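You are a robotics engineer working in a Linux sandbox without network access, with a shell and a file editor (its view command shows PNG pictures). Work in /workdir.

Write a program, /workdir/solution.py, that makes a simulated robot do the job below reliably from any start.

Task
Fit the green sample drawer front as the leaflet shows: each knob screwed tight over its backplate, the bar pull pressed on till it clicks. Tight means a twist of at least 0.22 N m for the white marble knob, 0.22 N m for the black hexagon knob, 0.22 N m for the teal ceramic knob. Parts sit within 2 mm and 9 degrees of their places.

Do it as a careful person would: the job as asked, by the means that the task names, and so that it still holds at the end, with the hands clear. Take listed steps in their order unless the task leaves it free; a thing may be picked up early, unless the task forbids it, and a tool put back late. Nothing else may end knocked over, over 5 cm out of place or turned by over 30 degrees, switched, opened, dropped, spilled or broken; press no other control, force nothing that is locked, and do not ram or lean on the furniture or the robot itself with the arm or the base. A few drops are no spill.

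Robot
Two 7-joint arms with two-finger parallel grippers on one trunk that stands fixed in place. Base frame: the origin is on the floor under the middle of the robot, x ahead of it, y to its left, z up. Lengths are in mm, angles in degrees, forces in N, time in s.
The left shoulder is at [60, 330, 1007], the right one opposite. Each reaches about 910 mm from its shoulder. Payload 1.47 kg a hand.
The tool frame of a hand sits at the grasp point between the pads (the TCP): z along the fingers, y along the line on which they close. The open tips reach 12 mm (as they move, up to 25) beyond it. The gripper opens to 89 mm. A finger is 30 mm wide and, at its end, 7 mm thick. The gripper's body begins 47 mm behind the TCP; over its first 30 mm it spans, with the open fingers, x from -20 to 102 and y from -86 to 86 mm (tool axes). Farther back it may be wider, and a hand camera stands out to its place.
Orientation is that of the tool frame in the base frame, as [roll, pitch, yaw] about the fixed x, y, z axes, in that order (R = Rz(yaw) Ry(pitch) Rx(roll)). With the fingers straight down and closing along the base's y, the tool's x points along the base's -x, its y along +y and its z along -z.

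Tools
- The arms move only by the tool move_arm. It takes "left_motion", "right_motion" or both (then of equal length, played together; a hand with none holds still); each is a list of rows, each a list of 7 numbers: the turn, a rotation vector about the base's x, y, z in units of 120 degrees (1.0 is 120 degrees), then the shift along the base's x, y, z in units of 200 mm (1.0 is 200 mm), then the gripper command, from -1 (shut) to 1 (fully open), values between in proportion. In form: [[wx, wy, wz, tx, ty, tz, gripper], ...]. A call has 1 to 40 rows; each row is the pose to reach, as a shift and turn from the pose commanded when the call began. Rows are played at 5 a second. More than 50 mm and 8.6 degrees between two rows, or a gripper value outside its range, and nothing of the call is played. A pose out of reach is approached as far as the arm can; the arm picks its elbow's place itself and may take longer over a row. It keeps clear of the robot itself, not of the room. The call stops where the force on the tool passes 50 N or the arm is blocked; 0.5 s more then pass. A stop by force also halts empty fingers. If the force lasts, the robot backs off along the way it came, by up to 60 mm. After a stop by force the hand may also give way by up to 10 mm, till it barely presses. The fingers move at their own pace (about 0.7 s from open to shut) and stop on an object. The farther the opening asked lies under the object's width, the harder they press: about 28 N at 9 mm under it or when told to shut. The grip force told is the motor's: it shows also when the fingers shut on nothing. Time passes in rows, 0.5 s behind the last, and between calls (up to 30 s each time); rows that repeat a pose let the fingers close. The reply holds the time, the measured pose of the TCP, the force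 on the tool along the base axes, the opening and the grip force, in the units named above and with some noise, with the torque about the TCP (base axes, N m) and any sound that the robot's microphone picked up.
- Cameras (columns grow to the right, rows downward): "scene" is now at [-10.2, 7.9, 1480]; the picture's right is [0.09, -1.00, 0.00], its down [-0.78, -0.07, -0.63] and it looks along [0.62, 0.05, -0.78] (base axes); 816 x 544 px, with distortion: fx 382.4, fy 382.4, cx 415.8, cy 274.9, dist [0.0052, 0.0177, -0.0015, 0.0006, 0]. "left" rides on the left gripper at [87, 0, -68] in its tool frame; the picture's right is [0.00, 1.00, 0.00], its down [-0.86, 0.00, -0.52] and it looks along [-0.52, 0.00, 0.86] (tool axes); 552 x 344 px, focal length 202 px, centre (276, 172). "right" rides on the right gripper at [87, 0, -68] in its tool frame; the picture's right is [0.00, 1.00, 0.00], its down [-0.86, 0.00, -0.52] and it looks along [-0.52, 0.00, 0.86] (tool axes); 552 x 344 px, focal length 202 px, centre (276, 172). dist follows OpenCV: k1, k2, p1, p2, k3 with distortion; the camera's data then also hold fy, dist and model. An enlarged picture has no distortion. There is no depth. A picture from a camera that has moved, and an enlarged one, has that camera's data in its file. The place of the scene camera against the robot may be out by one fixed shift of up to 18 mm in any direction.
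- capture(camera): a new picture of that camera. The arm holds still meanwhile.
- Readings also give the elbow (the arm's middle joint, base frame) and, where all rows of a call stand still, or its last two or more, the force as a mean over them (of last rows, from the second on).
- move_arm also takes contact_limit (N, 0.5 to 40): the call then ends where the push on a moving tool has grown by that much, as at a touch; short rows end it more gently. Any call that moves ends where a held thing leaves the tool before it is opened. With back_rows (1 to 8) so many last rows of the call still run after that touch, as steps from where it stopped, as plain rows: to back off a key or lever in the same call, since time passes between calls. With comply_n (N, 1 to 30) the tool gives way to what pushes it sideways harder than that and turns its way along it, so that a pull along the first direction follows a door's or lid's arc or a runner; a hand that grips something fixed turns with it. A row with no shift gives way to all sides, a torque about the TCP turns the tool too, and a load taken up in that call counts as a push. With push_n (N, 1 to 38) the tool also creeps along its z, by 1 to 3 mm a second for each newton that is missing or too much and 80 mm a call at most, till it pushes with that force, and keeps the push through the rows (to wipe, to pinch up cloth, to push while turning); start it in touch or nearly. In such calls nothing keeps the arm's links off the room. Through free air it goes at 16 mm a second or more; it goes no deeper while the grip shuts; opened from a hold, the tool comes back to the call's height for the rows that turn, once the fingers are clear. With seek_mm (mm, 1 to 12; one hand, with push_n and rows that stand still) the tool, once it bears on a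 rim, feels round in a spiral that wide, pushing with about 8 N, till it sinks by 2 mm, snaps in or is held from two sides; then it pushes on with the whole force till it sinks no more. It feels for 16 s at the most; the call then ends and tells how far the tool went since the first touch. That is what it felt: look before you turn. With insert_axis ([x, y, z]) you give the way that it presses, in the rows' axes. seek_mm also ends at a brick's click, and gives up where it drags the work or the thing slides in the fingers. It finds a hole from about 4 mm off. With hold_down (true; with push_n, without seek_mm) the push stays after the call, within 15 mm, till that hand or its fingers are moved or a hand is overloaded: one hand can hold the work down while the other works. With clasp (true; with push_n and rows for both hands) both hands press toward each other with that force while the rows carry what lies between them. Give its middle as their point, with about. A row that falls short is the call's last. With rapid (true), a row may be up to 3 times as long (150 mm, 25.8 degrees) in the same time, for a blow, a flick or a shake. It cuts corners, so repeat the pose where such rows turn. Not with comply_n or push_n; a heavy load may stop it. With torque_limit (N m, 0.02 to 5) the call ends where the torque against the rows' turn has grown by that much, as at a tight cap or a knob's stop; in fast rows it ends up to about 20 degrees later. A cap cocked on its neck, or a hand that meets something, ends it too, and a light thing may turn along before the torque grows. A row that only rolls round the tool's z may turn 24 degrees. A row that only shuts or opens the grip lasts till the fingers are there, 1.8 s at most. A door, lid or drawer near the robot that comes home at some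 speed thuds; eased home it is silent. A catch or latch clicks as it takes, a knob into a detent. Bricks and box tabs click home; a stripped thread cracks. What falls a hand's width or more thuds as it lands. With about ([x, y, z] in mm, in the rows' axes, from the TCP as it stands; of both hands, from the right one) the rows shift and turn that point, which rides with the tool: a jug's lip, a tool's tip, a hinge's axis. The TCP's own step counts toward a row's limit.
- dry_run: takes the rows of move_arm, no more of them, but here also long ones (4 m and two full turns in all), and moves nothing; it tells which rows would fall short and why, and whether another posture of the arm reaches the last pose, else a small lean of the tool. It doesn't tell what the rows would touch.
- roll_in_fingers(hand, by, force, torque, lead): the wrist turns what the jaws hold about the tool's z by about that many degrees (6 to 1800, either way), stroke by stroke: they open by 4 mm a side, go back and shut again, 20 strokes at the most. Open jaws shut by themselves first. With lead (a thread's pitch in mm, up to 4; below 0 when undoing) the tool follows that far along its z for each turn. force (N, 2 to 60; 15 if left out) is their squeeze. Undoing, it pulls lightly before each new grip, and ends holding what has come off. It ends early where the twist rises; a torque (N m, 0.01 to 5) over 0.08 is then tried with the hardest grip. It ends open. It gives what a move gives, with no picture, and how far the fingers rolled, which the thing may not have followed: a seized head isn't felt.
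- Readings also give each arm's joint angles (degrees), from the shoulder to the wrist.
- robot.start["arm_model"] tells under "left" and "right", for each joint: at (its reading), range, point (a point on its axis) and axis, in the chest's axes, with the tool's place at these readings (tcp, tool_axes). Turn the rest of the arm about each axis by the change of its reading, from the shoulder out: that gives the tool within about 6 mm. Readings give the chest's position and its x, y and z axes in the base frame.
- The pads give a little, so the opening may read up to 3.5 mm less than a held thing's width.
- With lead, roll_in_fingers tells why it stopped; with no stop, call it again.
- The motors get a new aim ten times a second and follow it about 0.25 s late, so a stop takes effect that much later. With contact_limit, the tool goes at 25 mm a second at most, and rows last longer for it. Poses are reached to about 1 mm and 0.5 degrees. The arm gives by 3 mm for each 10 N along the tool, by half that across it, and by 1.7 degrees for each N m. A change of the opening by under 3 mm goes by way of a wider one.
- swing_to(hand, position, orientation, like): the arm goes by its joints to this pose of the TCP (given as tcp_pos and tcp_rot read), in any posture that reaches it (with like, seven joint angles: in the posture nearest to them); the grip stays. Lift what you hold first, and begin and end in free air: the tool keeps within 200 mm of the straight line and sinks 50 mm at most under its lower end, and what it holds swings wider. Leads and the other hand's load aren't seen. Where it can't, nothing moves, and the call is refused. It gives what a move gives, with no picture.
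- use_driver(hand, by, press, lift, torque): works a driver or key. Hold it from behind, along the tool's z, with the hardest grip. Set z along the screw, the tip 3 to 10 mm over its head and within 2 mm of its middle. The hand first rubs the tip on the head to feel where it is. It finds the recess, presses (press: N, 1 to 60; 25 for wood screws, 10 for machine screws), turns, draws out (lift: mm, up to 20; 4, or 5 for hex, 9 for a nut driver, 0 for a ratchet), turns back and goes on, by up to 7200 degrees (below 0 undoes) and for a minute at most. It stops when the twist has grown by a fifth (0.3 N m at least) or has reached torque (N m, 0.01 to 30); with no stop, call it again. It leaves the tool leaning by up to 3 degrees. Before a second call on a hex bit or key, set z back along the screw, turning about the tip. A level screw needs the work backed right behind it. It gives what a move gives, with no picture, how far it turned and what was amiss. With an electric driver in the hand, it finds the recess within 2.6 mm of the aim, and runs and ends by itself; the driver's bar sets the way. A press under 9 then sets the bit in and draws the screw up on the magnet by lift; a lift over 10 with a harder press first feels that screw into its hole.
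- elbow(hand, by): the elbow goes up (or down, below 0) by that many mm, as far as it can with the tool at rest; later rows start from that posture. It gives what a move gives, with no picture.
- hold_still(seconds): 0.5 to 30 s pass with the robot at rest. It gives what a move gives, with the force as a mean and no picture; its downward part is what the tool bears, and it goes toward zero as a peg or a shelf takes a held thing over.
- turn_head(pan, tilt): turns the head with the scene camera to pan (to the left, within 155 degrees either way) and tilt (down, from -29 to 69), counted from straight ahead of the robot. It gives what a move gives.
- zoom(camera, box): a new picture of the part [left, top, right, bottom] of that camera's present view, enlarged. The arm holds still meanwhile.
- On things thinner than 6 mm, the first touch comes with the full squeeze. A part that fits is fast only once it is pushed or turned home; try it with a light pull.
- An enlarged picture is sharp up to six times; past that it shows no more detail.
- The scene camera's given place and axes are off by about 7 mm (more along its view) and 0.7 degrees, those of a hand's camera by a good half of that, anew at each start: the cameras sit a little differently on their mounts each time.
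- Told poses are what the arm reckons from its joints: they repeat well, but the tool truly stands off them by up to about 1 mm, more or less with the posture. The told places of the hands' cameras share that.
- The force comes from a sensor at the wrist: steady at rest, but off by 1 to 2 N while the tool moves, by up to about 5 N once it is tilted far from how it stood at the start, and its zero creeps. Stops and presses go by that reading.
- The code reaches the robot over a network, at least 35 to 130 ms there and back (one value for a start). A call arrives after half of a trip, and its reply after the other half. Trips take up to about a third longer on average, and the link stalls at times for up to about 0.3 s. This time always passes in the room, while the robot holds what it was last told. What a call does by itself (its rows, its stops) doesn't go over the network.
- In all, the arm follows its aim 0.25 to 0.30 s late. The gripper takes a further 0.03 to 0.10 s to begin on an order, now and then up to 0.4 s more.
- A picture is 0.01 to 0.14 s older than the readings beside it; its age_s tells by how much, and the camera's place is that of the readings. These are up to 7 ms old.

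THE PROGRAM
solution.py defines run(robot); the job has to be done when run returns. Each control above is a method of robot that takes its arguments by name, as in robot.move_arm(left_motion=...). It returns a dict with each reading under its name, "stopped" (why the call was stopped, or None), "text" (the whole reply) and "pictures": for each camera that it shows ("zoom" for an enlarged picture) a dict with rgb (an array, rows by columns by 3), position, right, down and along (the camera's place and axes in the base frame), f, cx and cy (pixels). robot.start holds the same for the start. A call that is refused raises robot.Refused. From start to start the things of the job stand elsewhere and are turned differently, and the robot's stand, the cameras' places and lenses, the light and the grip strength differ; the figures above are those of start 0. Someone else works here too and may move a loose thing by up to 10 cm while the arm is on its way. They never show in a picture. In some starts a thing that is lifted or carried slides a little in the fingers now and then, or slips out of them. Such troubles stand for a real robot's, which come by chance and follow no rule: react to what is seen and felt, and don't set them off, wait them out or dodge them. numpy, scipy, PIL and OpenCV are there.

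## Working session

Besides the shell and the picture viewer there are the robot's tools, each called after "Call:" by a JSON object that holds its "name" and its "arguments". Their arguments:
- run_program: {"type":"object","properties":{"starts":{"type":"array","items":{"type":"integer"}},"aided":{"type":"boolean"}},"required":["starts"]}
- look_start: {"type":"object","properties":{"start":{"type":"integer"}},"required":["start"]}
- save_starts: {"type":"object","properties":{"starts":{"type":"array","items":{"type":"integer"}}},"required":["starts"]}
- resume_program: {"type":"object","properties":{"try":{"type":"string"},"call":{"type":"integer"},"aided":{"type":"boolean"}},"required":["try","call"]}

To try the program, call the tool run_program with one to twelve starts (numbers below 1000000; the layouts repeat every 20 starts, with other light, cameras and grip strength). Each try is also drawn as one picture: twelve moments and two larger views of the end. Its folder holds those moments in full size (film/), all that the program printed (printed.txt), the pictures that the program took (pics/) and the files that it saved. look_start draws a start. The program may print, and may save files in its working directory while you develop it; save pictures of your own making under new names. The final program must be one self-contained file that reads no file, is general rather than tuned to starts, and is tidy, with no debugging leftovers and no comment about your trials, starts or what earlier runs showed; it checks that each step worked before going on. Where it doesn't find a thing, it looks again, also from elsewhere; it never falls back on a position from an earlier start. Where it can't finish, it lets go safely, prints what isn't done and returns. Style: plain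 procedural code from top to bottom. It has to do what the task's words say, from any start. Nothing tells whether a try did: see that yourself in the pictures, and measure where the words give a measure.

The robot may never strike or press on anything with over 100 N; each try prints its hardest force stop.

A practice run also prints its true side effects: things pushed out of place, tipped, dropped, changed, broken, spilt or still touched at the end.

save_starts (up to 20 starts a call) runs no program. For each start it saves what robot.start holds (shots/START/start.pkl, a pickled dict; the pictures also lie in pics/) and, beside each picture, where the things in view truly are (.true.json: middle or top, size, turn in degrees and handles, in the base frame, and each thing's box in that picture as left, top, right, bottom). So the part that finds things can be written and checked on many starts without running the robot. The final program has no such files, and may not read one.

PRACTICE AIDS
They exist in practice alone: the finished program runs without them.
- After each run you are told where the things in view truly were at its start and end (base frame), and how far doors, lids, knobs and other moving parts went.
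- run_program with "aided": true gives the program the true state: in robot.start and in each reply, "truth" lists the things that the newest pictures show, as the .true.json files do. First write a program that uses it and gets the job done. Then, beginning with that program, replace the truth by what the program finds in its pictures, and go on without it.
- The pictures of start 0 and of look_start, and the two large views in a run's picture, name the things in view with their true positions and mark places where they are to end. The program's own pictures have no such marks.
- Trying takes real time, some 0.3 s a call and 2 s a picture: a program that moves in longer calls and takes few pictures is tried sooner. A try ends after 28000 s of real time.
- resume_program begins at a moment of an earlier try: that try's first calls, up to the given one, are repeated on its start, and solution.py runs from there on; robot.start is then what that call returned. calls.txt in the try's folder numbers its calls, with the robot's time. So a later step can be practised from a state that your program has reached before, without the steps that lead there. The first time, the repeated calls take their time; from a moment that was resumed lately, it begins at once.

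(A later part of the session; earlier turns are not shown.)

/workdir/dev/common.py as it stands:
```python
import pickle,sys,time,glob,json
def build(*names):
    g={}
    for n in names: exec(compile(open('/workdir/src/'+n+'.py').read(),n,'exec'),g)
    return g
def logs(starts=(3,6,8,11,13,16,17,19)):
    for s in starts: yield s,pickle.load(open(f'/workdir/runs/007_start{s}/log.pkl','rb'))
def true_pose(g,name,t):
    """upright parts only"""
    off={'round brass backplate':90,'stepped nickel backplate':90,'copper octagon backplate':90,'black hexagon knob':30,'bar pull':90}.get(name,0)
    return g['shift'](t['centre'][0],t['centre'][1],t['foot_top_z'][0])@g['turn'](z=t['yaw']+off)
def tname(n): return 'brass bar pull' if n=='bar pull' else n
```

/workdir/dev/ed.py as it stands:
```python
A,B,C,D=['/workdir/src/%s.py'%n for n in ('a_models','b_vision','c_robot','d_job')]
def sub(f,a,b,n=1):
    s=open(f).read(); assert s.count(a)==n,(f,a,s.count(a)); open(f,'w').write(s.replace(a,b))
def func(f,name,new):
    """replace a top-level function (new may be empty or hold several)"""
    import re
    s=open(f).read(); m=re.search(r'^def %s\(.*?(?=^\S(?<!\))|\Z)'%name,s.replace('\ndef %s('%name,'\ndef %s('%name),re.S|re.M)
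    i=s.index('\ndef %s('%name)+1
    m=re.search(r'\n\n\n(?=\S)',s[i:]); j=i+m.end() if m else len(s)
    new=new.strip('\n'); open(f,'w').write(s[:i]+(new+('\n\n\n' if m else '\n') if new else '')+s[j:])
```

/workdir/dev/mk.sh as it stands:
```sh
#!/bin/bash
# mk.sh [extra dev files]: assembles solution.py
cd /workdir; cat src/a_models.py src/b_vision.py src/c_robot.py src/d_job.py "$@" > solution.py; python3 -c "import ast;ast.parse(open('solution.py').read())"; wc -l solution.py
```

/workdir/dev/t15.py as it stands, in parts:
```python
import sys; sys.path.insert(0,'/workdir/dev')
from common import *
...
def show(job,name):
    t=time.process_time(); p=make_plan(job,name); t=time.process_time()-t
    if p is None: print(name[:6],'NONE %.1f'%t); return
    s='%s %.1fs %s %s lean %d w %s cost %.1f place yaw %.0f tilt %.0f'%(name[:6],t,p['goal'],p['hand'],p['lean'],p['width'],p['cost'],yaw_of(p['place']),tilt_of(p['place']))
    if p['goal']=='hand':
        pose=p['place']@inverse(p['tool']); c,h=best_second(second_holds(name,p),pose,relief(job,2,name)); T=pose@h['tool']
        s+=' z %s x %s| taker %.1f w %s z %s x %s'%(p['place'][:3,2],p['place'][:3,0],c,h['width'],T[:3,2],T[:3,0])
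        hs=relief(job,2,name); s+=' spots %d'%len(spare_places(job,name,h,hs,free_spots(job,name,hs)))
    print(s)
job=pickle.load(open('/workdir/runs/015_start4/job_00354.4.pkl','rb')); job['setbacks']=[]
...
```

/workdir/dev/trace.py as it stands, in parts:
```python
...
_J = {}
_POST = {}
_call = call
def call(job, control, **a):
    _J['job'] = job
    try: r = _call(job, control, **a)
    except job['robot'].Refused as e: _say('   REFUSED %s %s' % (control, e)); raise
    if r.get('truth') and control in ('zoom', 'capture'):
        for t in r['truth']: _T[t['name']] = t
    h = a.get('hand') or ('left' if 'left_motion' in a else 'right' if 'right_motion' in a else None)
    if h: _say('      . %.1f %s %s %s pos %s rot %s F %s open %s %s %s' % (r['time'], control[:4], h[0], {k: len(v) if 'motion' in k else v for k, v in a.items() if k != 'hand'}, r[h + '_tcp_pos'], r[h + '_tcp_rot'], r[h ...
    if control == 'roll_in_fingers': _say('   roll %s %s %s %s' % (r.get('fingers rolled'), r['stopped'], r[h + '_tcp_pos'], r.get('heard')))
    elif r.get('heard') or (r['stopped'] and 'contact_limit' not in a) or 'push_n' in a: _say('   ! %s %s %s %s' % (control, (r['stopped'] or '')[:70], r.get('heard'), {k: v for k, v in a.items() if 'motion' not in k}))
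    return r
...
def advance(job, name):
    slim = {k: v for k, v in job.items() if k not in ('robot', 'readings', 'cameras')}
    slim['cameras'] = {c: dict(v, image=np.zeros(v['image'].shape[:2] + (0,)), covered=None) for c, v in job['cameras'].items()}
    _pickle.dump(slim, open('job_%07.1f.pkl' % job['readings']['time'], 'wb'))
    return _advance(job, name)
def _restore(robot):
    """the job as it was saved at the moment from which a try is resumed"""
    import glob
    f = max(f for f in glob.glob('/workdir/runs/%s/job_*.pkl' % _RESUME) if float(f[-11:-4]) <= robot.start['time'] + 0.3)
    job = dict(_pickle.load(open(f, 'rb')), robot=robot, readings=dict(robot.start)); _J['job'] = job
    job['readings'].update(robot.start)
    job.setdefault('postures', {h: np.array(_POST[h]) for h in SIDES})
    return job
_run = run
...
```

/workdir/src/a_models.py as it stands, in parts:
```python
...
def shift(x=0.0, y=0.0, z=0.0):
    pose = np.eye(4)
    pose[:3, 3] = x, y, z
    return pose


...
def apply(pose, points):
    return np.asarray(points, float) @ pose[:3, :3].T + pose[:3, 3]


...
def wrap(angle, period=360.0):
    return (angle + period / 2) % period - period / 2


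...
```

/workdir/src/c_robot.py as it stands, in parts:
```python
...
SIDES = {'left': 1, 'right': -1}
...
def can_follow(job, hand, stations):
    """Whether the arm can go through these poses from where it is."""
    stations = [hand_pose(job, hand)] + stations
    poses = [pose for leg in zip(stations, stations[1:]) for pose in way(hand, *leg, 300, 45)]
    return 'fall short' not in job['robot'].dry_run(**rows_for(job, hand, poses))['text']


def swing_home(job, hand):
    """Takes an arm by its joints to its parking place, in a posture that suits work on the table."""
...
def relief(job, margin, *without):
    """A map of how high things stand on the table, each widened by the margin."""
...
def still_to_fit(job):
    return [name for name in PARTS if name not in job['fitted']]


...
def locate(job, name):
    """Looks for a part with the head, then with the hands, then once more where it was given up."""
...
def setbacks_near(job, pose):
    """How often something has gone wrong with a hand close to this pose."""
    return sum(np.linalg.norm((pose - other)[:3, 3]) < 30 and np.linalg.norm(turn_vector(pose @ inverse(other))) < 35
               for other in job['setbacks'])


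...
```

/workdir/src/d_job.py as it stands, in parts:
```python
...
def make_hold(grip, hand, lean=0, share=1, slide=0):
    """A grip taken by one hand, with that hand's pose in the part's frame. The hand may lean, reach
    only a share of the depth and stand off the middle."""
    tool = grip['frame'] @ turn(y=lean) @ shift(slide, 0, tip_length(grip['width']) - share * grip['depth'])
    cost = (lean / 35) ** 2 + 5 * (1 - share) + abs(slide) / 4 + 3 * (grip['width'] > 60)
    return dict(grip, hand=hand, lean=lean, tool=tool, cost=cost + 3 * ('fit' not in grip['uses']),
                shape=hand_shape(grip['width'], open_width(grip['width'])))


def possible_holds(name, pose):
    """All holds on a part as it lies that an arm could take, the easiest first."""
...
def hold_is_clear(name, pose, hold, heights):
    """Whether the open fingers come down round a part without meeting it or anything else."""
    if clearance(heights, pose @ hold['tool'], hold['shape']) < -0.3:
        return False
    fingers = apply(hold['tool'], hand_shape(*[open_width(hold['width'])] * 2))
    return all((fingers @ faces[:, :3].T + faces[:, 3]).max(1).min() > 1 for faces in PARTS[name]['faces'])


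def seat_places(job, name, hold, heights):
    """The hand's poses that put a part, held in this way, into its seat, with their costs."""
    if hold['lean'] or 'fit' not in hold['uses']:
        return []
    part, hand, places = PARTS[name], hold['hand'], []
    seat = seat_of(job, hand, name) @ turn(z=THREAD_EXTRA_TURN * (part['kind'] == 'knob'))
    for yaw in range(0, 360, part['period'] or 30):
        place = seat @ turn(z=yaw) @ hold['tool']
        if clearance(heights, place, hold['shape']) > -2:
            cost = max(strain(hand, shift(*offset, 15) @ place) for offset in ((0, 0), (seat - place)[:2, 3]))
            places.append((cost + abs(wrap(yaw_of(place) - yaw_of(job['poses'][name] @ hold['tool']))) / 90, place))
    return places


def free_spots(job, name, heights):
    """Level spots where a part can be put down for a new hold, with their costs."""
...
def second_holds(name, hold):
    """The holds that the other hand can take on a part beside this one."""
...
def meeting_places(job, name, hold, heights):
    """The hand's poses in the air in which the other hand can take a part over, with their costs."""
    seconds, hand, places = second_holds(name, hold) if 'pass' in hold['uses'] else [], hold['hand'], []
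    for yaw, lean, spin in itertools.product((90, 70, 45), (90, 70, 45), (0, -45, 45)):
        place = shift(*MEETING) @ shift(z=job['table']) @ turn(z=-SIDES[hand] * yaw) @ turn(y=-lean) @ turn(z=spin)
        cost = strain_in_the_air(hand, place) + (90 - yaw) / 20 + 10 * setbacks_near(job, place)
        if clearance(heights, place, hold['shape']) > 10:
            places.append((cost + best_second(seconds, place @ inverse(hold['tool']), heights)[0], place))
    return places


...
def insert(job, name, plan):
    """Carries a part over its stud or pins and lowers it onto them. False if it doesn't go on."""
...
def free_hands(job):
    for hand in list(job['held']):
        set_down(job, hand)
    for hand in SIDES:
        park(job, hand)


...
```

```bash
cd /workdir; cat > /tmp/e.py <<'EOF'
import sys; sys.path.insert(0,'/workdir/dev')
from ed import *
sub(D,'''    if hold['lean'] or 'fit' not in hold['uses']:
        return []
''','')
sub(D,'''    seconds, hand, places = second_holds(name, hold) if 'pass' in hold['uses'] else [], hold['hand'], []
''','''    seconds, hand, places = second_holds(name, hold), hold['hand'], []
''')
func(D,'make_plan','''
def suits(hold, goal):
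    """Whether a hold is of any use for taking a part to this goal."""
    if goal == 'seat':
        return 'fit' in hold['uses'] and hold['lean'] == 0
    if goal == 'spot':
        return -71 < hold['lean'] < 37 and apply(hold['tool'], hold['shape'])[:, 2].min() > -1
    return 'pass' in hold['uses'] and abs(hold['lean']) > 37


def make_plan(job, name):
    """Chooses a hold and the goal to which it takes the part: its seat if that can be done, else a
    free spot, else, for a toppled part, the other hand. None if nothing can be done."""
    pose, roomy, tight = job['poses'][name], relief(job, 7, name), relief(job, 2, name)
    holds_by_cost, spots = possible_holds(name, pose), free_spots(job, name, tight)
    goals = dict(seat=seat_places, spot=functools.partial(spare_places, spots=spots), hand=meeting_places)
    for goal, heights in itertools.product(goals, (roomy, tight)):
        usable = (hold for hold in holds_by_cost if suits(hold, goal) and hold_is_clear(name, pose, hold, heights)
                  and not setbacks_near(job, pose @ hold['tool']))
        plans = (dict(hold, goal=goal, place=place, cost=hold['cost'] + cost)
                 for hold in itertools.islice(usable, 300)
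                 for cost, place in sorted(goals[goal](job, name, hold, tight), key=lambda place: place[0])[:2]
                 if cost < np.inf)
        for plan in sorted(itertools.islice(plans, 8), key=lambda plan: plan['cost']):
            take = pose @ plan['tool']
            over = shift(z=35) @ take
            if can_follow(job, plan['hand'], [over, take, over, shift(z=20) @ plan['place'], plan['place']]):
                return plan
    return None
''')
EOF
python3 /tmp/e.py; timeout 500 python3 -u dev/t15.py
```

```text
steppe 0.2s hand left lean -175 w 76 cost 45.7 place yaw -90 tilt 90 z [-0.  1.  0.] x [-0.7 -0.   0.7]| taker 8.0 w 40 z [-0.1 -1.   0.1] x [ 0.7 -0.   0.7] spots 70
180 10 round  0.7s hand right lean -160 w 52 cost 40.4 place yaw 90 tilt 90 z [-0. -1.  0.] x [-0.7  0.   0.7]| taker 6.2 w 52 z [-0.2  0.9  0.2] x [0.7 0.  0.7] spots 130
180 70 round  0.7s hand right lean -160 w 52 cost 40.4 place yaw 90 tilt 90 z [-0. -1.  0.] x [-0.7  0.   0.7]| taker 6.2 w 52 z [-0.2  0.9  0.2] x [0.7 0.  0.7] spots 130
180 130 round  0.7s hand right lean -160 w 52 cost 40.4 place yaw 90 tilt 90 z [-0. -1.  0.] x [-0.7  0.   0.7]| taker 6.2 w 52 z [-0.2  0.9  0.2] x [ 0.7 -0.   0.7] spots 130
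180 190 round  0.7s hand right lean -160 w 52 cost 40.4 place yaw 90 tilt 90 z [-0. -1.  0.] x [-0.7  0.   0.7]| taker 6.2 w 52 z [-0.2  0.9  0.2] x [0.7 0.  0.7] spots 130
180 250 round  0.7s hand right lean -160 w 52 cost 40.4 place yaw 90 tilt 90 z [-0. -1.  0.] x [-0.7  0.   0.7]| taker 6.2 w 52 z [-0.2  0.9  0.2] x [0.7 0.  0.7] spots 130
180 310 round  0.7s hand right lean -160 w 52 cost 40.4 place yaw 90 tilt 90 z [-0. -1.  0.] x [-0.7  0.   0.7]| taker 6.2 w 52 z [-0.2  0.9  0.2] x [0.7 0.  0.7] spots 130
180 10 steppe 0.2s hand right lean -160 w 40 cost 43.5 place yaw 90 tilt 90 z [-0. -1.  0.] x [-0.7  0.   0.7]| taker 9.2 w 76 z [-0.2  0.9  0.2] x [0.7 0.  0.7] spots 22
180 70 steppe 0.3s hand left lean 175 w 76 cost 52.8 place yaw -90 tilt 90 z [-0.  1.  0.] x [ 0.7 -0.   0.7]| taker 9.0 w 40 z [-0.1 -1.  -0.1] x [-0.7 -0.   0.7] spots 70
180 130 steppe 0.2s hand right lean -180 w 76 cost 49.5 place yaw 90 tilt 90 z [-0. -1.  0.] x [-0.7  0.   0.7]| taker 8.5 w 40 z [-0.  1.  0.] x [ 0.7 -0.   0.7] spots 75
180 190 steppe 0.2s hand right lean -160 w 40 cost 43.5 place yaw 90 tilt 90 z [-0. -1.  0.] x [-0.7  0.   0.7]| taker 9.2 w 76 z [-0.2  0.9  0.2] x [0.7 0.  0.7] spots 22
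180 250 steppe 0.3s hand left lean 175 w 76 cost 52.8 place yaw -90 tilt 90 z [-0.  1.  0.] x [ 0.7 -0.   0.7]| taker 9.0 w 40 z [-0.1 -1.  -0.1] x [-0.7 -0.   0.7] spots 70
180 310 steppe 0.2s hand right lean -180 w 76 cost 49.5 place yaw 90 tilt 90 z [-0. -1.  0.] x [-0.7  0.   0.7]| taker 8.5 w 40 z [-0.  1.  0.] x [ 0.7 -0.   0.7] spots 75
180 10 copper 0.3s hand right lean -165 w 50 cost 41.6 place yaw 90 tilt 90 z [-0. -1.  0.] x [-0.7  0.   0.7]| taker 6.8 w 50 z [-0.2  1.   0.2] x [0.7 0.  0.7] spots 115
180 70 copper 0.3s hand right lean -165 w 50 cost 41.6 place yaw 90 tilt 90 z [-0. -1.  0.] x [-0.7  0.   0.7]| taker 6.8 w 50 z [-0.2  1.   0.2] x [0.7 0.  0.7] spots 115
180 130 copper 0.3s hand right lean -165 w 50 cost 41.8 place yaw 90 tilt 90 z [-0. -1.  0.] x [-0.7  0.   0.7]| taker 6.8 w 50 z [-0.2  1.   0.2] x [0.7 0.  0.7] spots 115
180 190 copper 0.3s hand right lean -165 w 50 cost 41.6 place yaw 90 tilt 90 z [-0. -1.  0.] x [-0.7  0.   0.7]| taker 6.8 w 50 z [-0.2  1.   0.2] x [0.7 0.  0.7] spots 115
180 250 copper 0.3s hand right lean -165 w 50 cost 41.6 place yaw 90 tilt 90 z [-0. -1.  0.] x [-0.7  0.   0.7]| taker 6.8 w 50 z [-0.2  1.   0.2] x [0.7 0.  0.7] spots 115
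180 310 copper 0.3s hand right lean -165 w 50 cost 41.8 place yaw 90 tilt 90 z [-0. -1.  0.] x [-0.7  0.   0.7]| taker 6.8 w 50 z [-0.2  1.   0.2] x [ 0.7 -0.   0.7] spots 115
90 10 white  0.4s spot right lean -65 w 34 cost 27.0 place yaw 40 tilt 65
90 70 white  0.5s spot right lean -70 w 34 cost 37.3 place yaw 40 tilt 70
90 130 white  0.5s spot right lean -55 w 34 cost 32.8 place yaw 40 tilt 55
90 190 white  0.5s spot left lean -60 w 34 cost 26.3 place yaw -0 tilt 60
90 250 white  0.5s spot left lean -60 w 34 cost 29.8 place yaw -0 tilt 60
90 310 white  0.9s hand left lean -85 w 22 cost 17.5 place yaw -90 tilt 70 z [-0.   0.9  0.3] x [ 0.  -0.3  0.9]| taker 2.7 w 34 z [ 0.  -0.3  1. ] x [ 0.3 -0.9 -0.3] spots 105
180 10 white  4.5s hand right lean -150 w 22 cost 40.4 place yaw 90 tilt 90 z [-0. -1.  0.] x [-0.7  0.   0.7]| taker 5.0 w 34 z [-0.4  0.9  0.4] x [0.7 0.  0.7] spots 119
180 70 white  4.4s hand right lean -150 w 22 cost 40.4 place yaw 90 tilt 90 z [-0. -1.  0.] x [-0.7  0.   0.7]| taker 5.0 w 34 z [-0.4  0.9  0.4] x [0.7 0.  0.7] spots 119
180 130 white  4.4s hand right lean -150 w 22 cost 40.4 place yaw 90 tilt 90 z [-0. -1.  0.] x [-0.7  0.   0.7]| taker 5.0 w 34 z [-0.4  0.9  0.4] x [ 0.7 -0.   0.7] spots 119
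180 190 white  4.4s hand right lean -150 w 22 cost 40.4 place yaw 90 tilt 90 z [-0. -1.  0.] x [-0.7  0.   0.7]| taker 5.0 w 34 z [-0.4  0.9  0.4] x [0.7 0.  0.7] spots 119
180 250 white  4.4s hand right lean -150 w 22 cost 40.4 place yaw 90 tilt 90 z [-0. -1.  0.] x [-0.7  0.   0.7]| taker 5.0 w 34 z [-0.4  0.9  0.4] x [0.7 0.  0.7] spots 119
180 310 white  4.4s hand right lean -150 w 22 cost 40.4 place yaw 90 tilt 90 z [-0. -1.  0.] x [-0.7  0.   0.7]| taker 5.0 w 34 z [-0.4  0.9  0.4] x [0.7 0.  0.7] spots 119
90 10 black  0.4s spot right lean -65 w 32 cost 27.0 place yaw 40 tilt 65
90 70 black  1.4s hand right lean -85 w 22 cost 18.0 place yaw 90 tilt 70 z [-0.  -0.9  0.3] x [0.  0.3 0.9]| taker 2.8 w 32 z [0.  0.3 1. ] x [-0.   1.  -0.3] spots 120
90 130 black  0.4s spot right lean -55 w 32 cost 26.0 place yaw 40 tilt 55
90 190 black  0.4s spot left lean -60 w 32 cost 26.3 place yaw -40 tilt 60
90 250 black  0.4s spot left lean -65 w 32 cost 31.4 place yaw -40 tilt 65
90 310 black  0.5s hand left lean -85 w 22 cost 17.6 place yaw -90 tilt 70 z [-0.   0.9  0.3] x [ 0.  -0.3  0.9]| taker 2.8 w 32 z [-0.  -0.3  1. ] x [ 0.  -1.  -0.3] spots 105
180 10 black  1.9s hand right lean -150 w 22 cost 40.4 place yaw 90 tilt 90 z [-0. -1.  0.] x [-0.7  0.   0.7]| taker 5.0 w 32 z [-0.4  0.9  0.4] x [0.7 0.  0.7] spots 119
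180 70 black  1.9s hand right lean -150 w 22 cost 40.4 place yaw 90 tilt 90 z [-0. -1.  0.] x [-0.7  0.   0.7]| taker 5.0 w 32 z [-0.4  0.9  0.4] x [0.7 0.  0.7] spots 119
180 130 black  2.0s hand right lean -150 w 22 cost 40.4 place yaw 90 tilt 90 z [-0. -1.  0.] x [-0.7  0.   0.7]| taker 5.0 w 32 z [-0.4  0.9  0.4] x [0.7 0.  0.7] spots 119
180 190 black  1.9s hand right lean -150 w 22 cost 40.4 place yaw 90 tilt 90 z [-0. -1.  0.] x [-0.7  0.   0.7]| taker 5.0 w 32 z [-0.4  0.9  0.4] x [0.7 0.  0.7] spots 119
180 250 black  1.9s hand right lean -150 w 22 cost 40.4 place yaw 90 tilt 90 z [-0. -1.  0.] x [-0.7  0.   0.7]| taker 5.0 w 32 z [-0.4  0.9  0.4] x [0.7 0.  0.7] spots 119
180 310 black  1.9s hand right lean -150 w 22 cost 40.4 place yaw 90 tilt 90 z [-0. -1.  0.] x [-0.7  0.   0.7]| taker 5.0 w 32 z [-0.4  0.9  0.4] x [0.7 0.  0.7] spots 119
70 10 teal c 0.5s spot right lean -50 w 34.5 cost 15.5 place yaw 40 tilt 50
70 70 teal c 0.5s spot right lean -40 w 34.5 cost 21.3 place yaw 40 tilt 40
70 130 teal c 0.5s spot left lean 35 w 34.5 cost 20.2 place yaw -40 tilt 35
70 190 teal c 0.5s spot right lean 35 w 34.5 cost 13.5 place yaw 90 tilt 35
70 250 teal c 0.5s spot left lean -40 w 34.5 cost 19.3 place yaw -40 tilt 40
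70 310 teal c 0.6s spot right lean -40 w 34.5 cost 32.4 place yaw 40 tilt 40
180 10 teal c 4.8s hand right lean -150 w 22 cost 40.4 place yaw 90 tilt 90 z [-0. -1.  0.] x [-0.7  0.   0.7]| taker 5.0 w 34.5 z [-0.4  0.9  0.4] x [0.7 0.  0.7] spots 119
180 70 teal c 5.1s hand right lean -150 w 22 cost 40.4 place yaw 90 tilt 90 z [-0. -1.  0.] x [-0.7  0.   0.7]| taker 5.0 w 34.5 z [-0.4  0.9  0.4] x [0.7 0.  0.7] spots 119
180 130 teal c 5.0s hand right lean -150 w 22 cost 40.4 place yaw 90 tilt 90 z [-0. -1.  0.] x [-0.7  0.   0.7]| taker 5.0 w 34.5 z [-0.4  0.9  0.4] x [ 0.7 -0.   0.7] spots 119
180 190 teal c 4.9s hand right lean -150 w 22 cost 40.4 place yaw 90 tilt 90 z [-0. -1.  0.] x [-0.7  0.   0.7]| taker 5.0 w 34.5 z [-0.4  0.9  0.4] x [0.7 0.  0.7] spots 119
180 250 teal c 4.9s hand right lean -150 w 22 cost 40.4 place yaw 90 tilt 90 z [-0. -1.  0.] x [-0.7  0.   0.7]| taker 5.0 w 34.5 z [-0.4  0.9  0.4] x [0.7 0.  0.7] spots 119
180 310 teal c 5.1s hand right lean -150 w 22 cost 40.4 place yaw 90 tilt 90 z [-0. -1.  0.] x [-0.7  0.   0.7]| taker 5.0 w 34.5 z [-0.4  0.9  0.4] x [0.7 0.  0.7] spots 119
93 10 bar pu 0.3s hand right lean -95 w 16 cost 18.2 place yaw 90 tilt 70 z [-0.  -0.9  0.3] x [0.  0.3 0.9]| taker 3.5 w 14 z [0.  0.4 0.9] x [ 1. -0. -0.] spots 30
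93 70 bar pu 0.5s hand right lean -100 w 16 cost 17.7 place yaw 90 tilt 70 z [-0.  -0.9  0.3] x [0.  0.3 0.9]| taker 1.8 w 14 z [0.  0.5 0.9] x [ 1. -0. -0.] spots 30
93 130 bar pu 0.9s hand right lean -95 w 16 cost 19.7 place yaw 90 tilt 70 z [-0.  -0.9  0.3] x [0.  0.3 0.9]| taker 1.2 w 14 z [0.  0.4 0.9] x [ 1. -0. -0.] spots 30
93 190 bar pu 1.6s hand left lean -100 w 16 cost 20.4 place yaw -90 tilt 70 z [-0.   0.9  0.3] x [ 0.  -0.3  0.9]| taker 1.8 w 14 z [ 0.  -0.5  0.9] x [ 1.  0. -0.] spots 30
93 250 bar pu 0.6s hand left lean -100 w 16 cost 18.2 place yaw -90 tilt 70 z [-0.   0.9  0.3] x [ 0.  -0.3  0.9]| taker 1.8 w 14 z [ 0.  -0.5  0.9] x [ 1.  0. -0.] spots 30
93 310 bar pu 0.4s hand left lean -100 w 16 cost 17.5 place yaw -90 tilt 70 z [-0.   0.9  0.3] x [ 0.  -0.3  0.9]| taker 1.8 w 14 z [ 0.  -0.5  0.9] x [ 1.  0. -0.] spots 30
180 10 bar pu 0.2s hand right lean -150 w 16 cost 39.0 place yaw 90 tilt 90 z [-0. -1.  0.] x [-0.7  0.   0.7]| taker 5.0 w 14 z [-0.4  0.9  0.4] x [0.7 0.  0.7] spots 30
180 70 bar pu 0.2s hand right lean -150 w 16 cost 39.2 place yaw 90 tilt 90 z [-0. -1.  0.] x [-0.7  0.   0.7]| taker 5.0 w 14 z [-0.4  0.9  0.4] x [0.7 0.  0.7] spots 30
180 130 bar pu 0.3s hand left lean -160 w 16 cost 41.0 place yaw -90 tilt 90 z [-0.  1.  0.] x [-0.7 -0.   0.7]| taker 6.2 w 14 z [-0.2 -0.9  0.2] x [0.7 0.  0.7] spots 30
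180 190 bar pu 0.2s hand right lean -150 w 16 cost 39.0 place yaw 90 tilt 90 z [-0. -1.  0.] x [-0.7  0.   0.7]| taker 5.0 w 14 z [-0.4  0.9  0.4] x [0.7 0.  0.7] spots 30
180 250 bar pu 0.2s hand right lean -150 w 16 cost 39.2 place yaw 90 tilt 90 z [-0. -1.  0.] x [-0.7  0.   0.7]| taker 5.0 w 14 z [-0.4  0.9  0.4] x [0.7 0.  0.7] spots 30
180 310 bar pu 0.3s hand left lean -160 w 16 cost 41.0 place yaw -90 tilt 90 z [-0.  1.  0.] x [-0.7 -0.   0.7]| taker 6.2 w 14 z [-0.2 -0.9  0.2] x [ 0.7 -0.   0.7] spots 30
```

```bash
cd /workdir; cat > /tmp/e.py <<'EOF'
import sys; sys.path.insert(0,'/workdir/dev')
from ed import *
sub(D,"cost = (lean / 35) ** 2 + 5","cost = (wrap(lean, 180) / 35) ** 2 + 5")
T='/workdir/dev/trace.py'
sub(T,"    job.setdefault('postures', {h: np.array(_POST[h]) for h in SIDES})\n","""    if 'postures' not in job:
        job['postures'] = {}
        for h in SIDES: swing_home(job, h)
""")
sub(T,"_POST = {}\n","")
EOF
python3 /tmp/e.py; cat > dev/x3.py <<'EOF'

_RESUME = '015_start4'
def run(robot):
    job = _restore(robot); job['setbacks'] = []
    name = still_to_fit(job)[0]; known = True
    for k in range(4):
        if not known: locate(job, name)
        known = advance(job, name)
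        if name in job['fitted']: break
    free_hands(job)
    print(' ' * 2500)
EOF
dev/mk.sh dev/trace.py dev/x3.py; grep -n " 35[0-9]\.[0-9] s" runs/015_start4/calls.txt; grep -n " 93[0-9]\.[0-9] s" runs/015_start8/calls.txt; cut -c1-170 runs/015_start8/printed.txt | grep -A12 "^\[ 9[12]"
```

```text
1627 solution.py
191:191 350.9 s move_arm
192:192 353.6 s move_arm
193:193 354.4 s move_arm
194:194 354.5 s zoom
195:195 354.6 s zoom
196:196 354.8 s zoom
293:293 930.7 s move_arm
294:294 932.1 s move_arm
295:295 932.9 s move_arm
296:296 936.1 s move_arm
297:297 936.9 s move_arm
298:298 937.0 s zoom
299:299 937.1 s zoom
300:300 937.2 s zoom
[ 912  0.1] in_seat teal c True 0.66 off [0.1 0.9 0.4] tilt 0.1 yaw 0.0; err [ 1.1  0.  -0.3] tilt 0.1/0 yaw 0.0
Fitted: teal ceramic knob
[ 915  1.1] look_at bar pu right 0.91 [ 494.4 -147.8  739. ] err [ 0.5  0.2 -1. ] tilt 0.3/0 yaw 0.1
[ 915  0.2] make_plan right seats=True lean 0 w 14 cost 3.1 place [568.2 100.3 809.5] yaw 90 tilt 0
[ 925  0.1] take True open 13.9
   ! move_arm stopped in row 11 (right hand): the held thing left the tool; the comm None {}
[ 929  0.1] travel FAILED right at [528.4 -32.8 829.1] for [568.1  99.9 832.4] open 0.0
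[ 929  0.1] insert False foot 19.7 open 0.0
[ 937 17.0] survey 0.74 lf [863. 154.] -13 rack True bar [504 -91 753] t101
[ 961  2.6] look_at bar pu right 0.90 [506.8 -92.4 746.9] err [ 0.3  0.1 -1.7] tilt 92.1/93 yaw -0.2
[ 961  1.9] make_plan right seats=False lean 85 w 16 cost 15.0 place [484.5 148.4 767.9] yaw 0 tilt 5
[ 974  0.1] take True open 16.1
[ 980  0.2] look_in_hand None 0.56 [  0.2 -48.  -23. ] err [ 0.2  0.1 -0.6] tilt 94.6/94 yaw 0.4
[ 986  0.3] put_down True [487.2 101.  751.1]
[ 996  2.1] look_at bar pu left 0.93 [488.  102.  747.2] err [ 0.5  1.1 -1.2] tilt 91.3/93 yaw -0.5
[ 996  1.6] make_plan left seats=False lean -70 w 16 cost 43.9 place [423.7  17.2 762.5] yaw -40 tilt 70
[1011  0.1] take True open 16.1
[1019  0.0] look_in_hand None 0.93 [ -1.1  48.1 -22.7] err [-0.1 -0.  -0.8] tilt 2.6/2 yaw 0.4
[1025  0.1] put_down True [470.9  40.5 754.9]
[1031  2.0] look_at bar pu left 0.94 [440.6  68.1 747.9] err [ 0.1  1.5 -1.7] tilt 93.8/92 yaw 0.2
```

Call:
{"name": "resume_program", "arguments": {"try": "015_start4", "call": 193, "aided": true}}

```text
start 4: the program ran to its end; ended at 489 s after 137 calls; force stops 0; side effects: none; picture: runs/016_start4/film.png
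truly, at the start (base frame, mm): round brass backplate middle [660.0, 353.0, 757.0], turned -90.0 degrees; stepped nickel backplate middle [664.0, 495.0, 757.0], turned -91.0 degrees; copper octagon backplate middle [661.0, 430.0, 757.0], turned -91.0 degrees; white marble knob middle [718.0, -241.0, 755.0], turned -156.0 degrees; black hexagon knob middle [588.0, -397.0, 756.0], turned -62.0 degrees; teal ceramic knob middle [574.0, -192.0, 756.0], turned -123.0 degrees; brass bar pull middle [483.0, -101.0, 756.0], turned -77.0 degrees; sample drawer front middle [615.0, 100.0, 761.0], turned -90.0 degrees
truly, at the end (base frame, mm): round brass backplate middle [648.0, 215.0, 766.0], turned -90.0 degrees; stepped nickel backplate middle [590.0, -19.0, 766.0], turned -50.0 degrees; copper octagon backplate middle [661.0, 430.0, 757.0], turned -91.0 degrees; white marble knob middle [718.0, -241.0, 755.0], turned -156.0 degrees; black hexagon knob middle [588.0, -397.0, 756.0], turned -62.0 degrees; teal ceramic knob middle [574.0, -192.0, 756.0], turned -123.0 degrees; brass bar pull middle [483.0, -101.0, 756.0], turned -77.0 degrees
```

```bash
cd /workdir; cut -c1-190 runs/016_start4/printed.txt; grep -n -B22 -A12 "close_on.*right" runs/016_start4/detail.txt | cut -c1-210 | head -80
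```

```text
[ 355  0.0] swing_home left
[ 356  0.0] swing_home right
[ 362  9.2] look_at steppe left 0.71 [546.2 324.  742.2] err [-1.9  1.7 -2.8] tilt 172.8/180 yaw 0.4
[ 362  0.2] make_plan left goal=hand lean -170 w 76 cost 28.4 place [470.    0.  888.9] yaw -90 tilt 90
[ 379  0.0] close_on True left w 76 open 76.0 miss [0.8 0.5 1.7]
[ 387  0.0] look_in_hand None 0.88 [ 12.6  -0.  -11.9] err [ 0.1  0.4 -0.2] tilt 87.8/88 yaw 0.5
[ 400  0.0] close_on True right w 40 open 40.0 miss [0.1 0.  0.5]
   ! move_arm stopped in row 2 (left hand): the arm was blocked (forearm on somethin None {}
[ 406  0.1] travel FAILED left at [468.7  70.4 888.9] for [ 340.  430. 1120.] open 88.8
[ 410  0.0] swing_home left
[ 416  0.0] look_in_hand None 0.95 [  0.   -0.  -24.8] err [ 0.6  0.6 -0.3] tilt 0.6/0 yaw 0.0
[ 422  0.1] put_down True [589.8 -18.9 764.4]
[ 422  0.4] hand_over True
[ 425  0.4] look_at steppe right 0.91 [589.6 -18.5 763.2] err [-0.4  0.5 -0.8] tilt 0.5/0 yaw 0.0
[ 425  0.2] make_plan right goal=spot lean 0 w 40 cost 0.9 place [590.  -19.3 787.6] yaw 40 tilt 0
[ 434  0.0] close_on True right w 40 open 40.0 miss [ 0.1 -0.5  1.2]
[ 436  0.0] look_in_hand None 0.95 [ -0.3  -0.  -25.3] err [ 0.1  0.9 -0.2] tilt 0.4/1 yaw -0.3
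[ 442  0.1] put_down True [590.1 -19.6 763.8]
[ 446  0.4] look_at steppe right 0.91 [589.3 -19.4 763.2] err [-0.7  0.6 -0.8] tilt 0.7/0 yaw -0.3
[ 446  0.3] make_plan right goal=spot lean 0 w 40 cost 0.9 place [590.  -19.3 787.6] yaw 40 tilt 0
[ 455  0.0] close_on True right w 40 open 40.0 miss [0.6 0.1 1. ]
[ 457  0.0] look_in_hand None 0.96 [ -0.4  -0.  -24.9] err [0.3 0.  0.3] tilt 0.4/1 yaw 0.1
[ 463  0.1] put_down True [589.8 -18.5 764.2]
[ 467  0.4] look_at steppe right 0.91 [589.4 -18.1 763. ] err [ 0.4  0.9 -1. ] tilt 0.6/0 yaw 0.1
[ 467  0.2] make_plan right goal=spot lean 0 w 40 cost 0.9 place [590.  -19.3 787.6] yaw 40 tilt 0
[ 475  0.0] close_on True right w 40 open 40.0 miss [-0.3  0.4  1.5]
[ 478  0.0] look_in_hand None 0.95 [ -0.8  -0.  -25. ] err [ 0.7  0.2 -0. ] tilt 0.5/1 yaw -0.3
[ 484  0.1] put_down True [589.6 -19.3 764.2]
                                                                                                                                                                                              
2-[ 355  0.0] swing_home left
3-      . 356.4 swin r {'like': [-20, -20, 0, 110, 0, 90, 20], 'position': [340.0, -430.0, 1120.0], 'orientation': [180.0, 0.0, 0.0]} pos [339.8, -429.8, 1120.6] rot [179.8, 0.0, 0.0] F [0.0, 0.6, 0.0] open 0.0
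4-[ 356  0.0] swing_home right
5-      . 358.3 move l {'left_motion': 3} pos [339.9, 430.2, 1119.9] rot [179.9, 0.2, -0.2] F [-0.4, -0.1, -0.1] open 88.8  
6-      . 361.2 move l {'left_motion': 10} pos [546.9, 323.0, 828.3] rot [179.9, -0.2, 0.4] F [-0.1, 0.1, -0.3] open 88.8  
7-      . 362.0 move l {'left_motion': 1} pos [547.0, 323.1, 828.6] rot [179.9, -0.3, -0.1] F [-0.2, -0.2, -0.2] open 88.8  
8-[ 362  9.2] look_at steppe left 0.71 [546.2 324.  742.2] err [-1.9  1.7 -2.8] tilt 172.8/180 yaw 0.4
9-[ 362  0.2] make_plan left goal=hand lean -170 w 76 cost 28.4 place [470.    0.  888.9] yaw -90 tilt 90
10-      . 375.7 move l {'left_motion': 18} pos [549.4, 333.9, 800.5] rot [179.7, 2.9, -105.9] F [-0.3, 0.3, 0.2] open 88.8  
11-      . 376.7 move l {'left_motion': 1} pos [549.5, 334.3, 768.1] rot [179.7, 2.9, -105.8] F [-0.4, 0.2, -0.1] open 88.8  
12-      . 377.9 move l {'left_motion': 3, 'contact_limit': 5} pos [549.0, 334.6, 756.7] rot [179.7, 2.9, -105.3] F [-0.2, 0.1, 0.0] open 88.8  
13-      . 379.3 move l {'left_motion': 3} pos [550.0, 334.9, 758.2] rot [179.9, 2.8, -105.5] F [-0.5, -0.9, 3.9] open 76.0  
14-[ 379  0.0] close_on True left w 76 open 76.0 miss [0.8 0.5 1.7]
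15-      . 381.2 move l {'left_motion': 6} pos [549.0, 334.9, 847.9] rot [179.7, 2.7, -105.4] F [-0.4, 0.2, -1.2] open 76.0  
16-      . 385.9 move l {'left_motion': 20} pos [470.7, -0.6, 889.8] rot [-90.4, -45.0, -179.6] F [0.1, 0.2, -0.7] open 76.0  
17-      . 386.7 move l {'left_motion': 1} pos [469.1, -0.2, 887.7] rot [-89.7, -45.1, 179.9] F [0.1, 0.4, -1.1] open 76.0  
18-[ 387  0.0] look_in_hand None 0.88 [ 12.6  -0.  -11.9] err [ 0.1  0.4 -0.2] tilt 87.8/88 yaw 0.5
19-      . 388.4 move r {'right_motion': 3} pos [339.8, -429.7, 1120.0] rot [179.8, -0.1, 0.0] F [-0.1, 0.5, 0.0] open 53.6  
20-      . 393.5 move r {'right_motion': 22} pos [458.6, -106.6, 900.2] rot [-93.0, -44.7, 1.3] F [-0.1, -0.8, -0.9] open 53.6  
21-      . 394.3 move r {'right_motion': 1} pos [457.3, -106.9, 900.4] rot [-93.1, -44.7, 0.8] F [-0.2, -1.0, -0.4] open 53.6  
22-      . 398.6 move r {'right_motion': 18, 'contact_limit': 5} pos [459.5, -36.7, 898.2] rot [-93.0, -44.7, 0.8] F [-0.2, -0.8, -0.1] open 53.6  
23-      . 400.0 move r {'right_motion': 3} pos [459.7, -36.7, 898.1] rot [-93.1, -44.7, 0.8] F [0.3, -1.3, -0.1] open 40.0  
24:[ 400  0.0] close_on True right w 40 open 40.0 miss [0.1 0.  0.5]
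25-      . 401.6 move l {'left_motion': 3} pos [469.4, -0.1, 887.9] rot [-89.7, -45.1, 179.9] F [-0.1, 0.4, -0.1] open 88.8  
26-      . 403.9 move l {'left_motion': 8} pos [468.8, 70.5, 888.1] rot [-89.7, -45.0, 179.9] F [-0.2, 0.2, -0.2] open 88.8  
27-      . 404.7 move l {'left_motion': 1} pos [469.3, 70.5, 889.1] rot [-89.7, -45.1, 179.9] F [0.1, 0.3, -0.3] open 88.8  
28-      . 406.5 move l {'left_motion': 23} pos [468.7, 70.4, 888.9] rot [-90.3, -44.9, -179.7] F [0.2, 0.4, -0.4] open 88.8 stopped in row 2 (left hand): the arm was blocked (forearm on somethin 
29-   ! move_arm stopped in row 2 (left hand): the arm was blocked (forearm on somethin None {}
30-[ 406  0.1] travel FAILED left at [468.7  70.4 888.9] for [ 340.  430. 1120.] open 88.8
31-      . 410.5 swin l {'like': [-20, -20, 0, 110, 0, 90, -20], 'position': [340.0, 430.0, 1120.0], 'orientation': [180.0, 0.0, 0.0]} pos [339.6, 430.1, 1120.5] rot [-180.0, 0.1, 0.2] F [-0.2, 0.2, -0.1] open 
32-[ 410  0.0] swing_home left
33-      . 414.8 move r {'right_motion': 18} pos [590.8, -18.9, 846.2] rot [-180.0, -0.2, 40.0] F [0.2, 0.5, -0.2] open 40.0  
34-      . 416.0 move r {'right_motion': 3} pos [589.6, -19.4, 799.5] rot [180.0, 0.1, 39.9] F [0.1, 0.2, 0.3] open 40.0  
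35-[ 416  0.0] look_in_hand None 0.95 [  0.   -0.  -24.8] err [ 0.6  0.6 -0.3] tilt 0.6/0 yaw 0.0
36-      . 417.0 move r {'right_motion': 1} pos [589.9, -19.9, 792.4] rot [-179.7, -0.2, 39.9] F [-0.4, 0.4, 0.7] open 40.0  
--
46-refused left [589.8 -18.5 787.8] yaw 40 tilt 1 -> [649.  101.3 788.5] yaw 0 tilt 0
47-refused left [594.4 -14.6 787.8] yaw 40 tilt 1 -> [655.  101.3 788.5] yaw 0 tilt 0
48-refused left [585.2 -22.3 787.9] yaw 40 tilt 1 -> [643.  101.3 788.5] yaw 0 tilt 0
49-refused left [589.8 -18.5 787.8] yaw -140 tilt 1 -> [649.  101.3 788.5] yaw 0 tilt 0
50-refused left [589.8 -18.5 787.8] yaw 40 tilt 1 -> [649.  101.3 788.5] yaw -180 tilt 0
51-refused left [589.8 -18.5 787.8] yaw -140 tilt 1 -> [649.  101.3 788.5] yaw -180 tilt 0
52-refused left [594.4 -14.6 787.8] yaw 40 tilt 1 -> [643.  101.3 788.5] yaw -180 tilt 0
53-refused left [585.2 -22.3 787.9] yaw 40 tilt 1 -> [655.  101.3 788.5] yaw -180 tilt 0
54-refused left [589.8 -18.5 787.8] yaw 40 tilt 1 -> [649.  101.3 788.5] yaw 0 tilt 0
55-refused left [594.4 -14.6 787.8] yaw 40 tilt 1 -> [655.  101.3 788.5] yaw 0 tilt 0
56-refused left [585.2 -22.3 787.9] yaw 40 tilt 1 -> [643.  101.3 788.5] yaw 0 tilt 0
57-refused left [589.8 -18.5 787.8] yaw -140 tilt 1 -> [649.  101.3 788.5] yaw 0 tilt 0
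58-refused left [589.8 -18.5 787.8] yaw 40 tilt 1 -> [649.  101.3 788.5] yaw -180 tilt 0
59-refused left [589.8 -18.5 787.8] yaw -140 tilt 1 -> [649.  101.3 788.5] yaw -180 tilt 0
60-refused left [594.4 -14.6 787.8] yaw 40 tilt 1 -> [643.  101.3 788.5] yaw -180 tilt 0
61-refused left [585.2 -22.3 787.9] yaw 40 tilt 1 -> [655.  101.3 788.5] yaw -180 tilt 0
62-[ 425  0.2] make_plan right goal=spot lean 0 w 40 cost 0.9 place [590.  -19.3 787.6] yaw 40 tilt 0
63-      . 428.9 move r {'right_motion': 3} pos [589.7, -18.9, 853.9] rot [-180.0, 0.3, 29.9] F [0.1, 0.4, 0.3] open 54.0  
64-      . 430.0 move r {'right_motion': 2} pos [589.2, -18.2, 809.2] rot [-179.8, 0.5, 39.8] F [0.1, 0.2, 0.5] open 54.0  
65-      . 430.9 move r {'right_motion': 1} pos [589.7, -18.1, 798.7] rot [-179.8, 0.5, 40.2] F [0.4, 0.3, 0.4] open 54.0  
66-      . 432.1 move r {'right_motion': 3, 'contact_limit': 5} pos [590.4, -19.4, 787.6] rot [-179.8, 0.6, 40.2] F [0.4, 0.2, 0.1] open 54.0  
67-      . 433.8 move r {'right_motion': 3} pos [589.9, -19.0, 789.0] rot [-179.8, 0.4, 39.8] F [-0.4, 0.7, 2.7] open 40.0  
68:[ 434  0.0] close_on True right w 40 open 40.0 miss [ 0.1 -0.5  1.2]
69-      . 434.8 move r {'right_motion': 1} pos [590.7, -20.1, 803.6] rot [-179.7, 0.3, 39.8] F [-0.4, 0.5, -0.4] open 40.0  
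70-      . 435.6 move r {'right_motion': 1} pos [589.0, -17.8, 805.8] rot [179.9, -0.1, 40.4] F [0.3, 0.5, -0.8] open 40.0  
71-      . 436.5 move r {'right_motion': 1} pos [590.3, -20.0, 799.1] rot [180.0, -0.1, 39.8] F [0.0, 0.5, -0.4] open 40.0  
72-[ 436  0.0] look_in_hand None 0.95 [ -0.3  -0.  -25.3] err [ 0.1  0.9 -0.2] tilt 0.4/1 yaw -0.3
73-      . 437.4 move r {'right_motion': 1} pos [590.2, -18.5, 793.0] rot [-179.7, 0.3, 39.9] F [0.1, 0.4, -0.3] open 40.0  
74-      . 439.5 move r {'right_motion': 7, 'contact_limit': 3} pos [590.5, -19.4, 789.1] rot [-179.8, 0.4, 39.8] F [0.1, 0.0, 0.7] open 40.0 stopped in row 7 (right hand): the force on the tool changed by as m
75-      . 440.9 move r {'right_motion': 3} pos [590.4, -19.3, 789.1] rot [-179.8, 0.4, 39.8] F [-0.1, 0.5, 0.1] open 54.0  
76-      . 442.3 move r {'right_motion': 4} pos [590.5, -19.2, 843.7] rot [-179.8, 0.4, 39.8] F [0.1, 0.2, -0.6] open 54.0  
77-[ 442  0.1] put_down True [590.1 -19.6 763.8]
78-      . 444.0 move r {'right_motion': 3} pos [590.5, -19.0, 843.8] rot [-179.8, 0.4, 40.3] F [0.0, 0.1, 0.2] open 88.8  
79-      . 445.1 move r {'right_motion': 2} pos [590.5, -20.0, 853.4] rot [180.0, 0.1, 29.7] F [-0.2, 0.4, 0.1] open 88.8  
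80-      . 445.9 move r {'right_motion': 1} pos [590.5, -19.9, 853.4] rot [-179.9, 0.2, 29.8] F [0.1, 0.4, 0.4] open 88.8  
--
82-refused left [589.6 -19.4 787.9] yaw 40 tilt 1 -> [649.  101.3 788.5] yaw 0 tilt 0
83-refused left [594.2 -15.5 787.8] yaw 40 tilt 1 -> [655.  101.3 788.5] yaw 0 tilt 0
84-refused left [585.  -23.2 788. ] yaw 40 tilt 1 -> [643.  101.3 788.5] yaw 0 tilt 0
85-refused left [589.6 -19.4 787.9] yaw -140 tilt 1 -> [649.  101.3 788.5] yaw 0 tilt 0
86-refused left [589.6 -19.4 787.9] yaw 40 tilt 1 -> [649.  101.3 788.5] yaw -180 tilt 0
87-refused left [589.6 -19.4 787.9] yaw -140 tilt 1 -> [649.  101.3 788.5] yaw -180 tilt 0
88-refused left [594.2 -15.5 787.8] yaw 40 tilt 1 -> [643.  101.3 788.5] yaw -180 tilt 0
89-refused left [585.  -23.2 788. ] yaw 40 tilt 1 -> [655.  101.3 788.5] yaw -180 tilt 0
```

View /workdir/runs/016_start4/film.png

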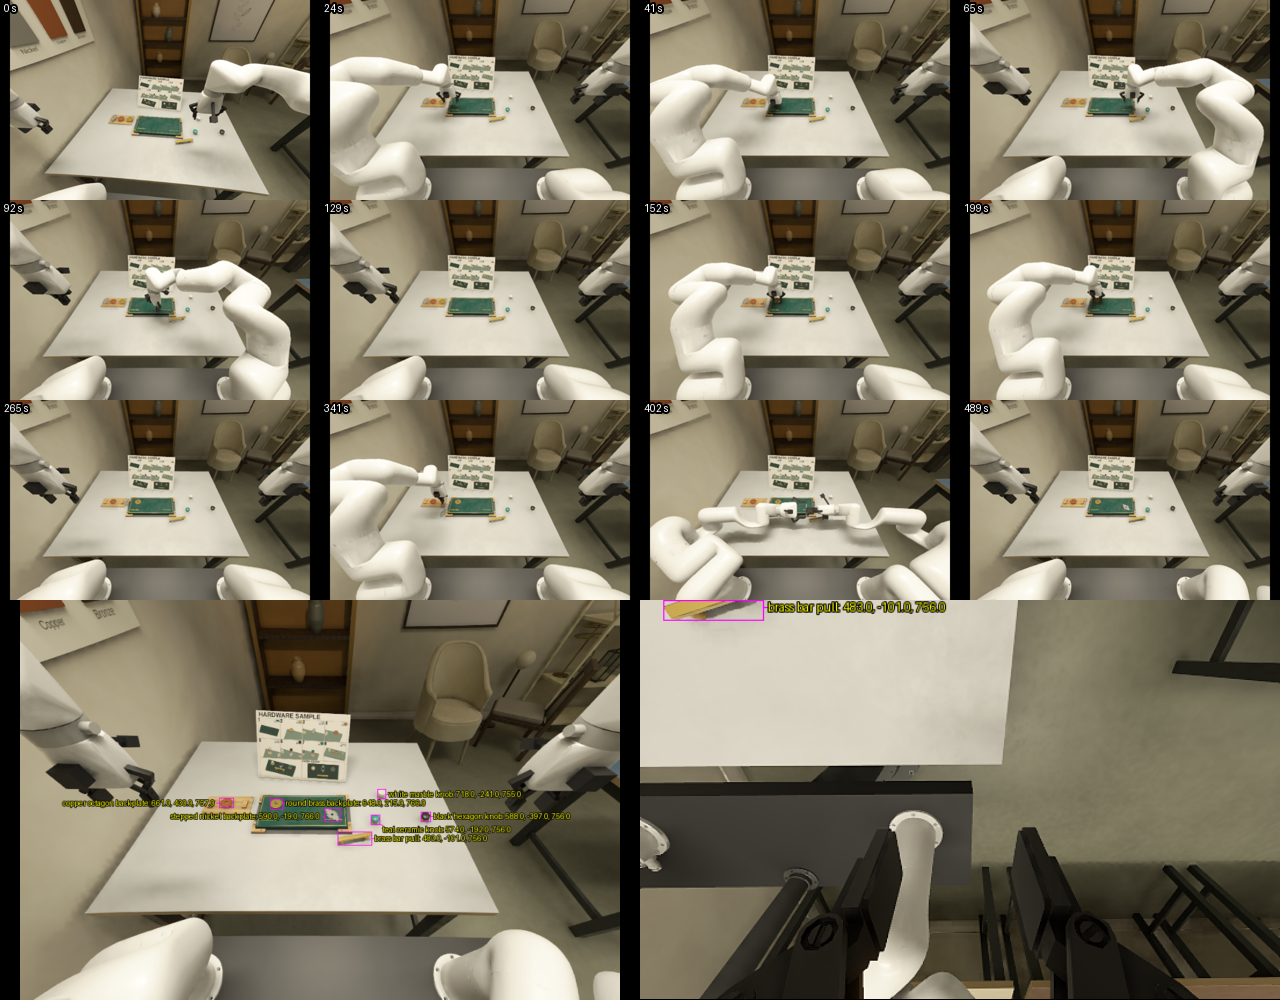

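```bash
cd /workdir; ls runs/016_start4/film; grep -n "blocked" runs/016_start4/calls.txt | cut -c1-400; sed -i "s/'      \. %.1f %s %s %s pos %s rot %s F %s open %s %s %s' % (r\['time'\], control\[:4\], h\[0\],/'      . %.1f %s %s E%s J%s %s pos %s rot %s F %s open %s %s %s' % (r['time'], control[:4], h[0], np.array(r[h + '_elbow']).round().astype(int), np.array(r[h + '_joint angles']).round().astype(int),/; s/(r\['stopped'\] or '')\[:70\]/(r['stopped'] or '')[:130]/g" dev/trace.py; grep -c "_elbow" dev/trace.py; python3 dev/kin.py | head -40
```

```text
00_0s.png
01_24s.png
02_41s.png
03_65s.png
04_92s.png
05_129s.png
06_152s.png
07_199s.png
08_265s.png
09_341s.png
10_402s.png
11_489s.png
1
left (array([ 531.1,  330.1, 1130.7]), array([[ 1., -0.,  0.],
       [-0., -1.,  0.],
       [ 0., -0., -1.]]), array([[  60. ,  330. , 1007. ],
       [  60. ,  330. , 1007. ],
       [  60. ,  330. , 1300. ],
       [ 112.5,  330. , 1300. ],
       [ 455. ,  330. , 1377.5],
       [ 455. ,  330. , 1377.5],
       [ 531. ,  330.1, 1280.5]]))
780 650 [ 0.  47.5  0.  78.6  0.  53.9  0. ] 0.0
780 700 [ 0.  60.8  0.  54.7 -0.  64.5  0. ] 0.0
780 710 [ 0.  64.8  0.  47.4 -0.  67.8  0. ] 0.0
780 720 [ 0.  70.6  0.  36.7 -0.  72.7  0. ] 0.0
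780 730 [-0.  78.2  0.1 22.9 -0.1 78.4  0. ] 4.1
800 650 [ 0.  45.7  0.  78.2  0.  56.   0. ] 0.0
800 700 [ 0.  59.3  0.  54.1 -0.  66.6  0. ] 0.0
800 710 [ 0.  63.4  0.  46.6 -0.  70.   0. ] 0.0
800 720 [ 0.  69.6  0.  35.2 -0.  75.1  0. ] 0.0
800 730 [-0.  76.4  0.1 22.9 -0.1 80.1  0. ] 4.8
850 650 [ 0. 42.  0. 76.  0. 62.  0.] 0.0
850 700 [ 0.  56.7  0.  50.5 -0.  72.8  0. ] 0.0
850 710 [ 0.  61.6  0.  41.7 -0.  76.7  0. ] 0.0
850 720 [-0.  71.9  0.2 22.9 -0.2 85.1  0. ] 1.0
850 730 [-0.  72.1  0.1 22.9 -0.1 84.   0. ] 8.5
900 650 [ 0.  39.5  0.  72.   0.  68.6  0. ] 0.0
900 700 [ 0.  56.6  0.  42.6 -0.  80.9  0. ] 0.0
900 710 [-0.  67.4  0.1 23.  -0.1 89.6  0. ] 0.2
900 720 [-0.  67.6  0.1 22.9 -0.1 88.5  0. ] 7.6
900 730 [-0.  67.9  0.2 22.9 -0.2 87.4  0. ] 15.1
right (array([ 531. , -329.9, 1130.7]), array([[ 1., -0.,  0.],
       [-0., -1., -0.],
       [ 0.,  0., -1.]]), array([[  60. , -330. , 1007. ],
       [  60. , -330. , 1007. ],
       [  60. , -330. , 1300. ],
       [ 112.5, -330. , 1300. ],
       [ 455. , -330. , 1377.5],
       [ 455. , -330. , 1377.5],
       [ 531. , -330. , 1280.5]]))
780 650 [-0.  47.6 -0.  78.5  0.  53.9 -0. ] 0.0
780 700 [-0.  60.8 -0.  54.6  0.  64.6 -0. ] 0.0
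```

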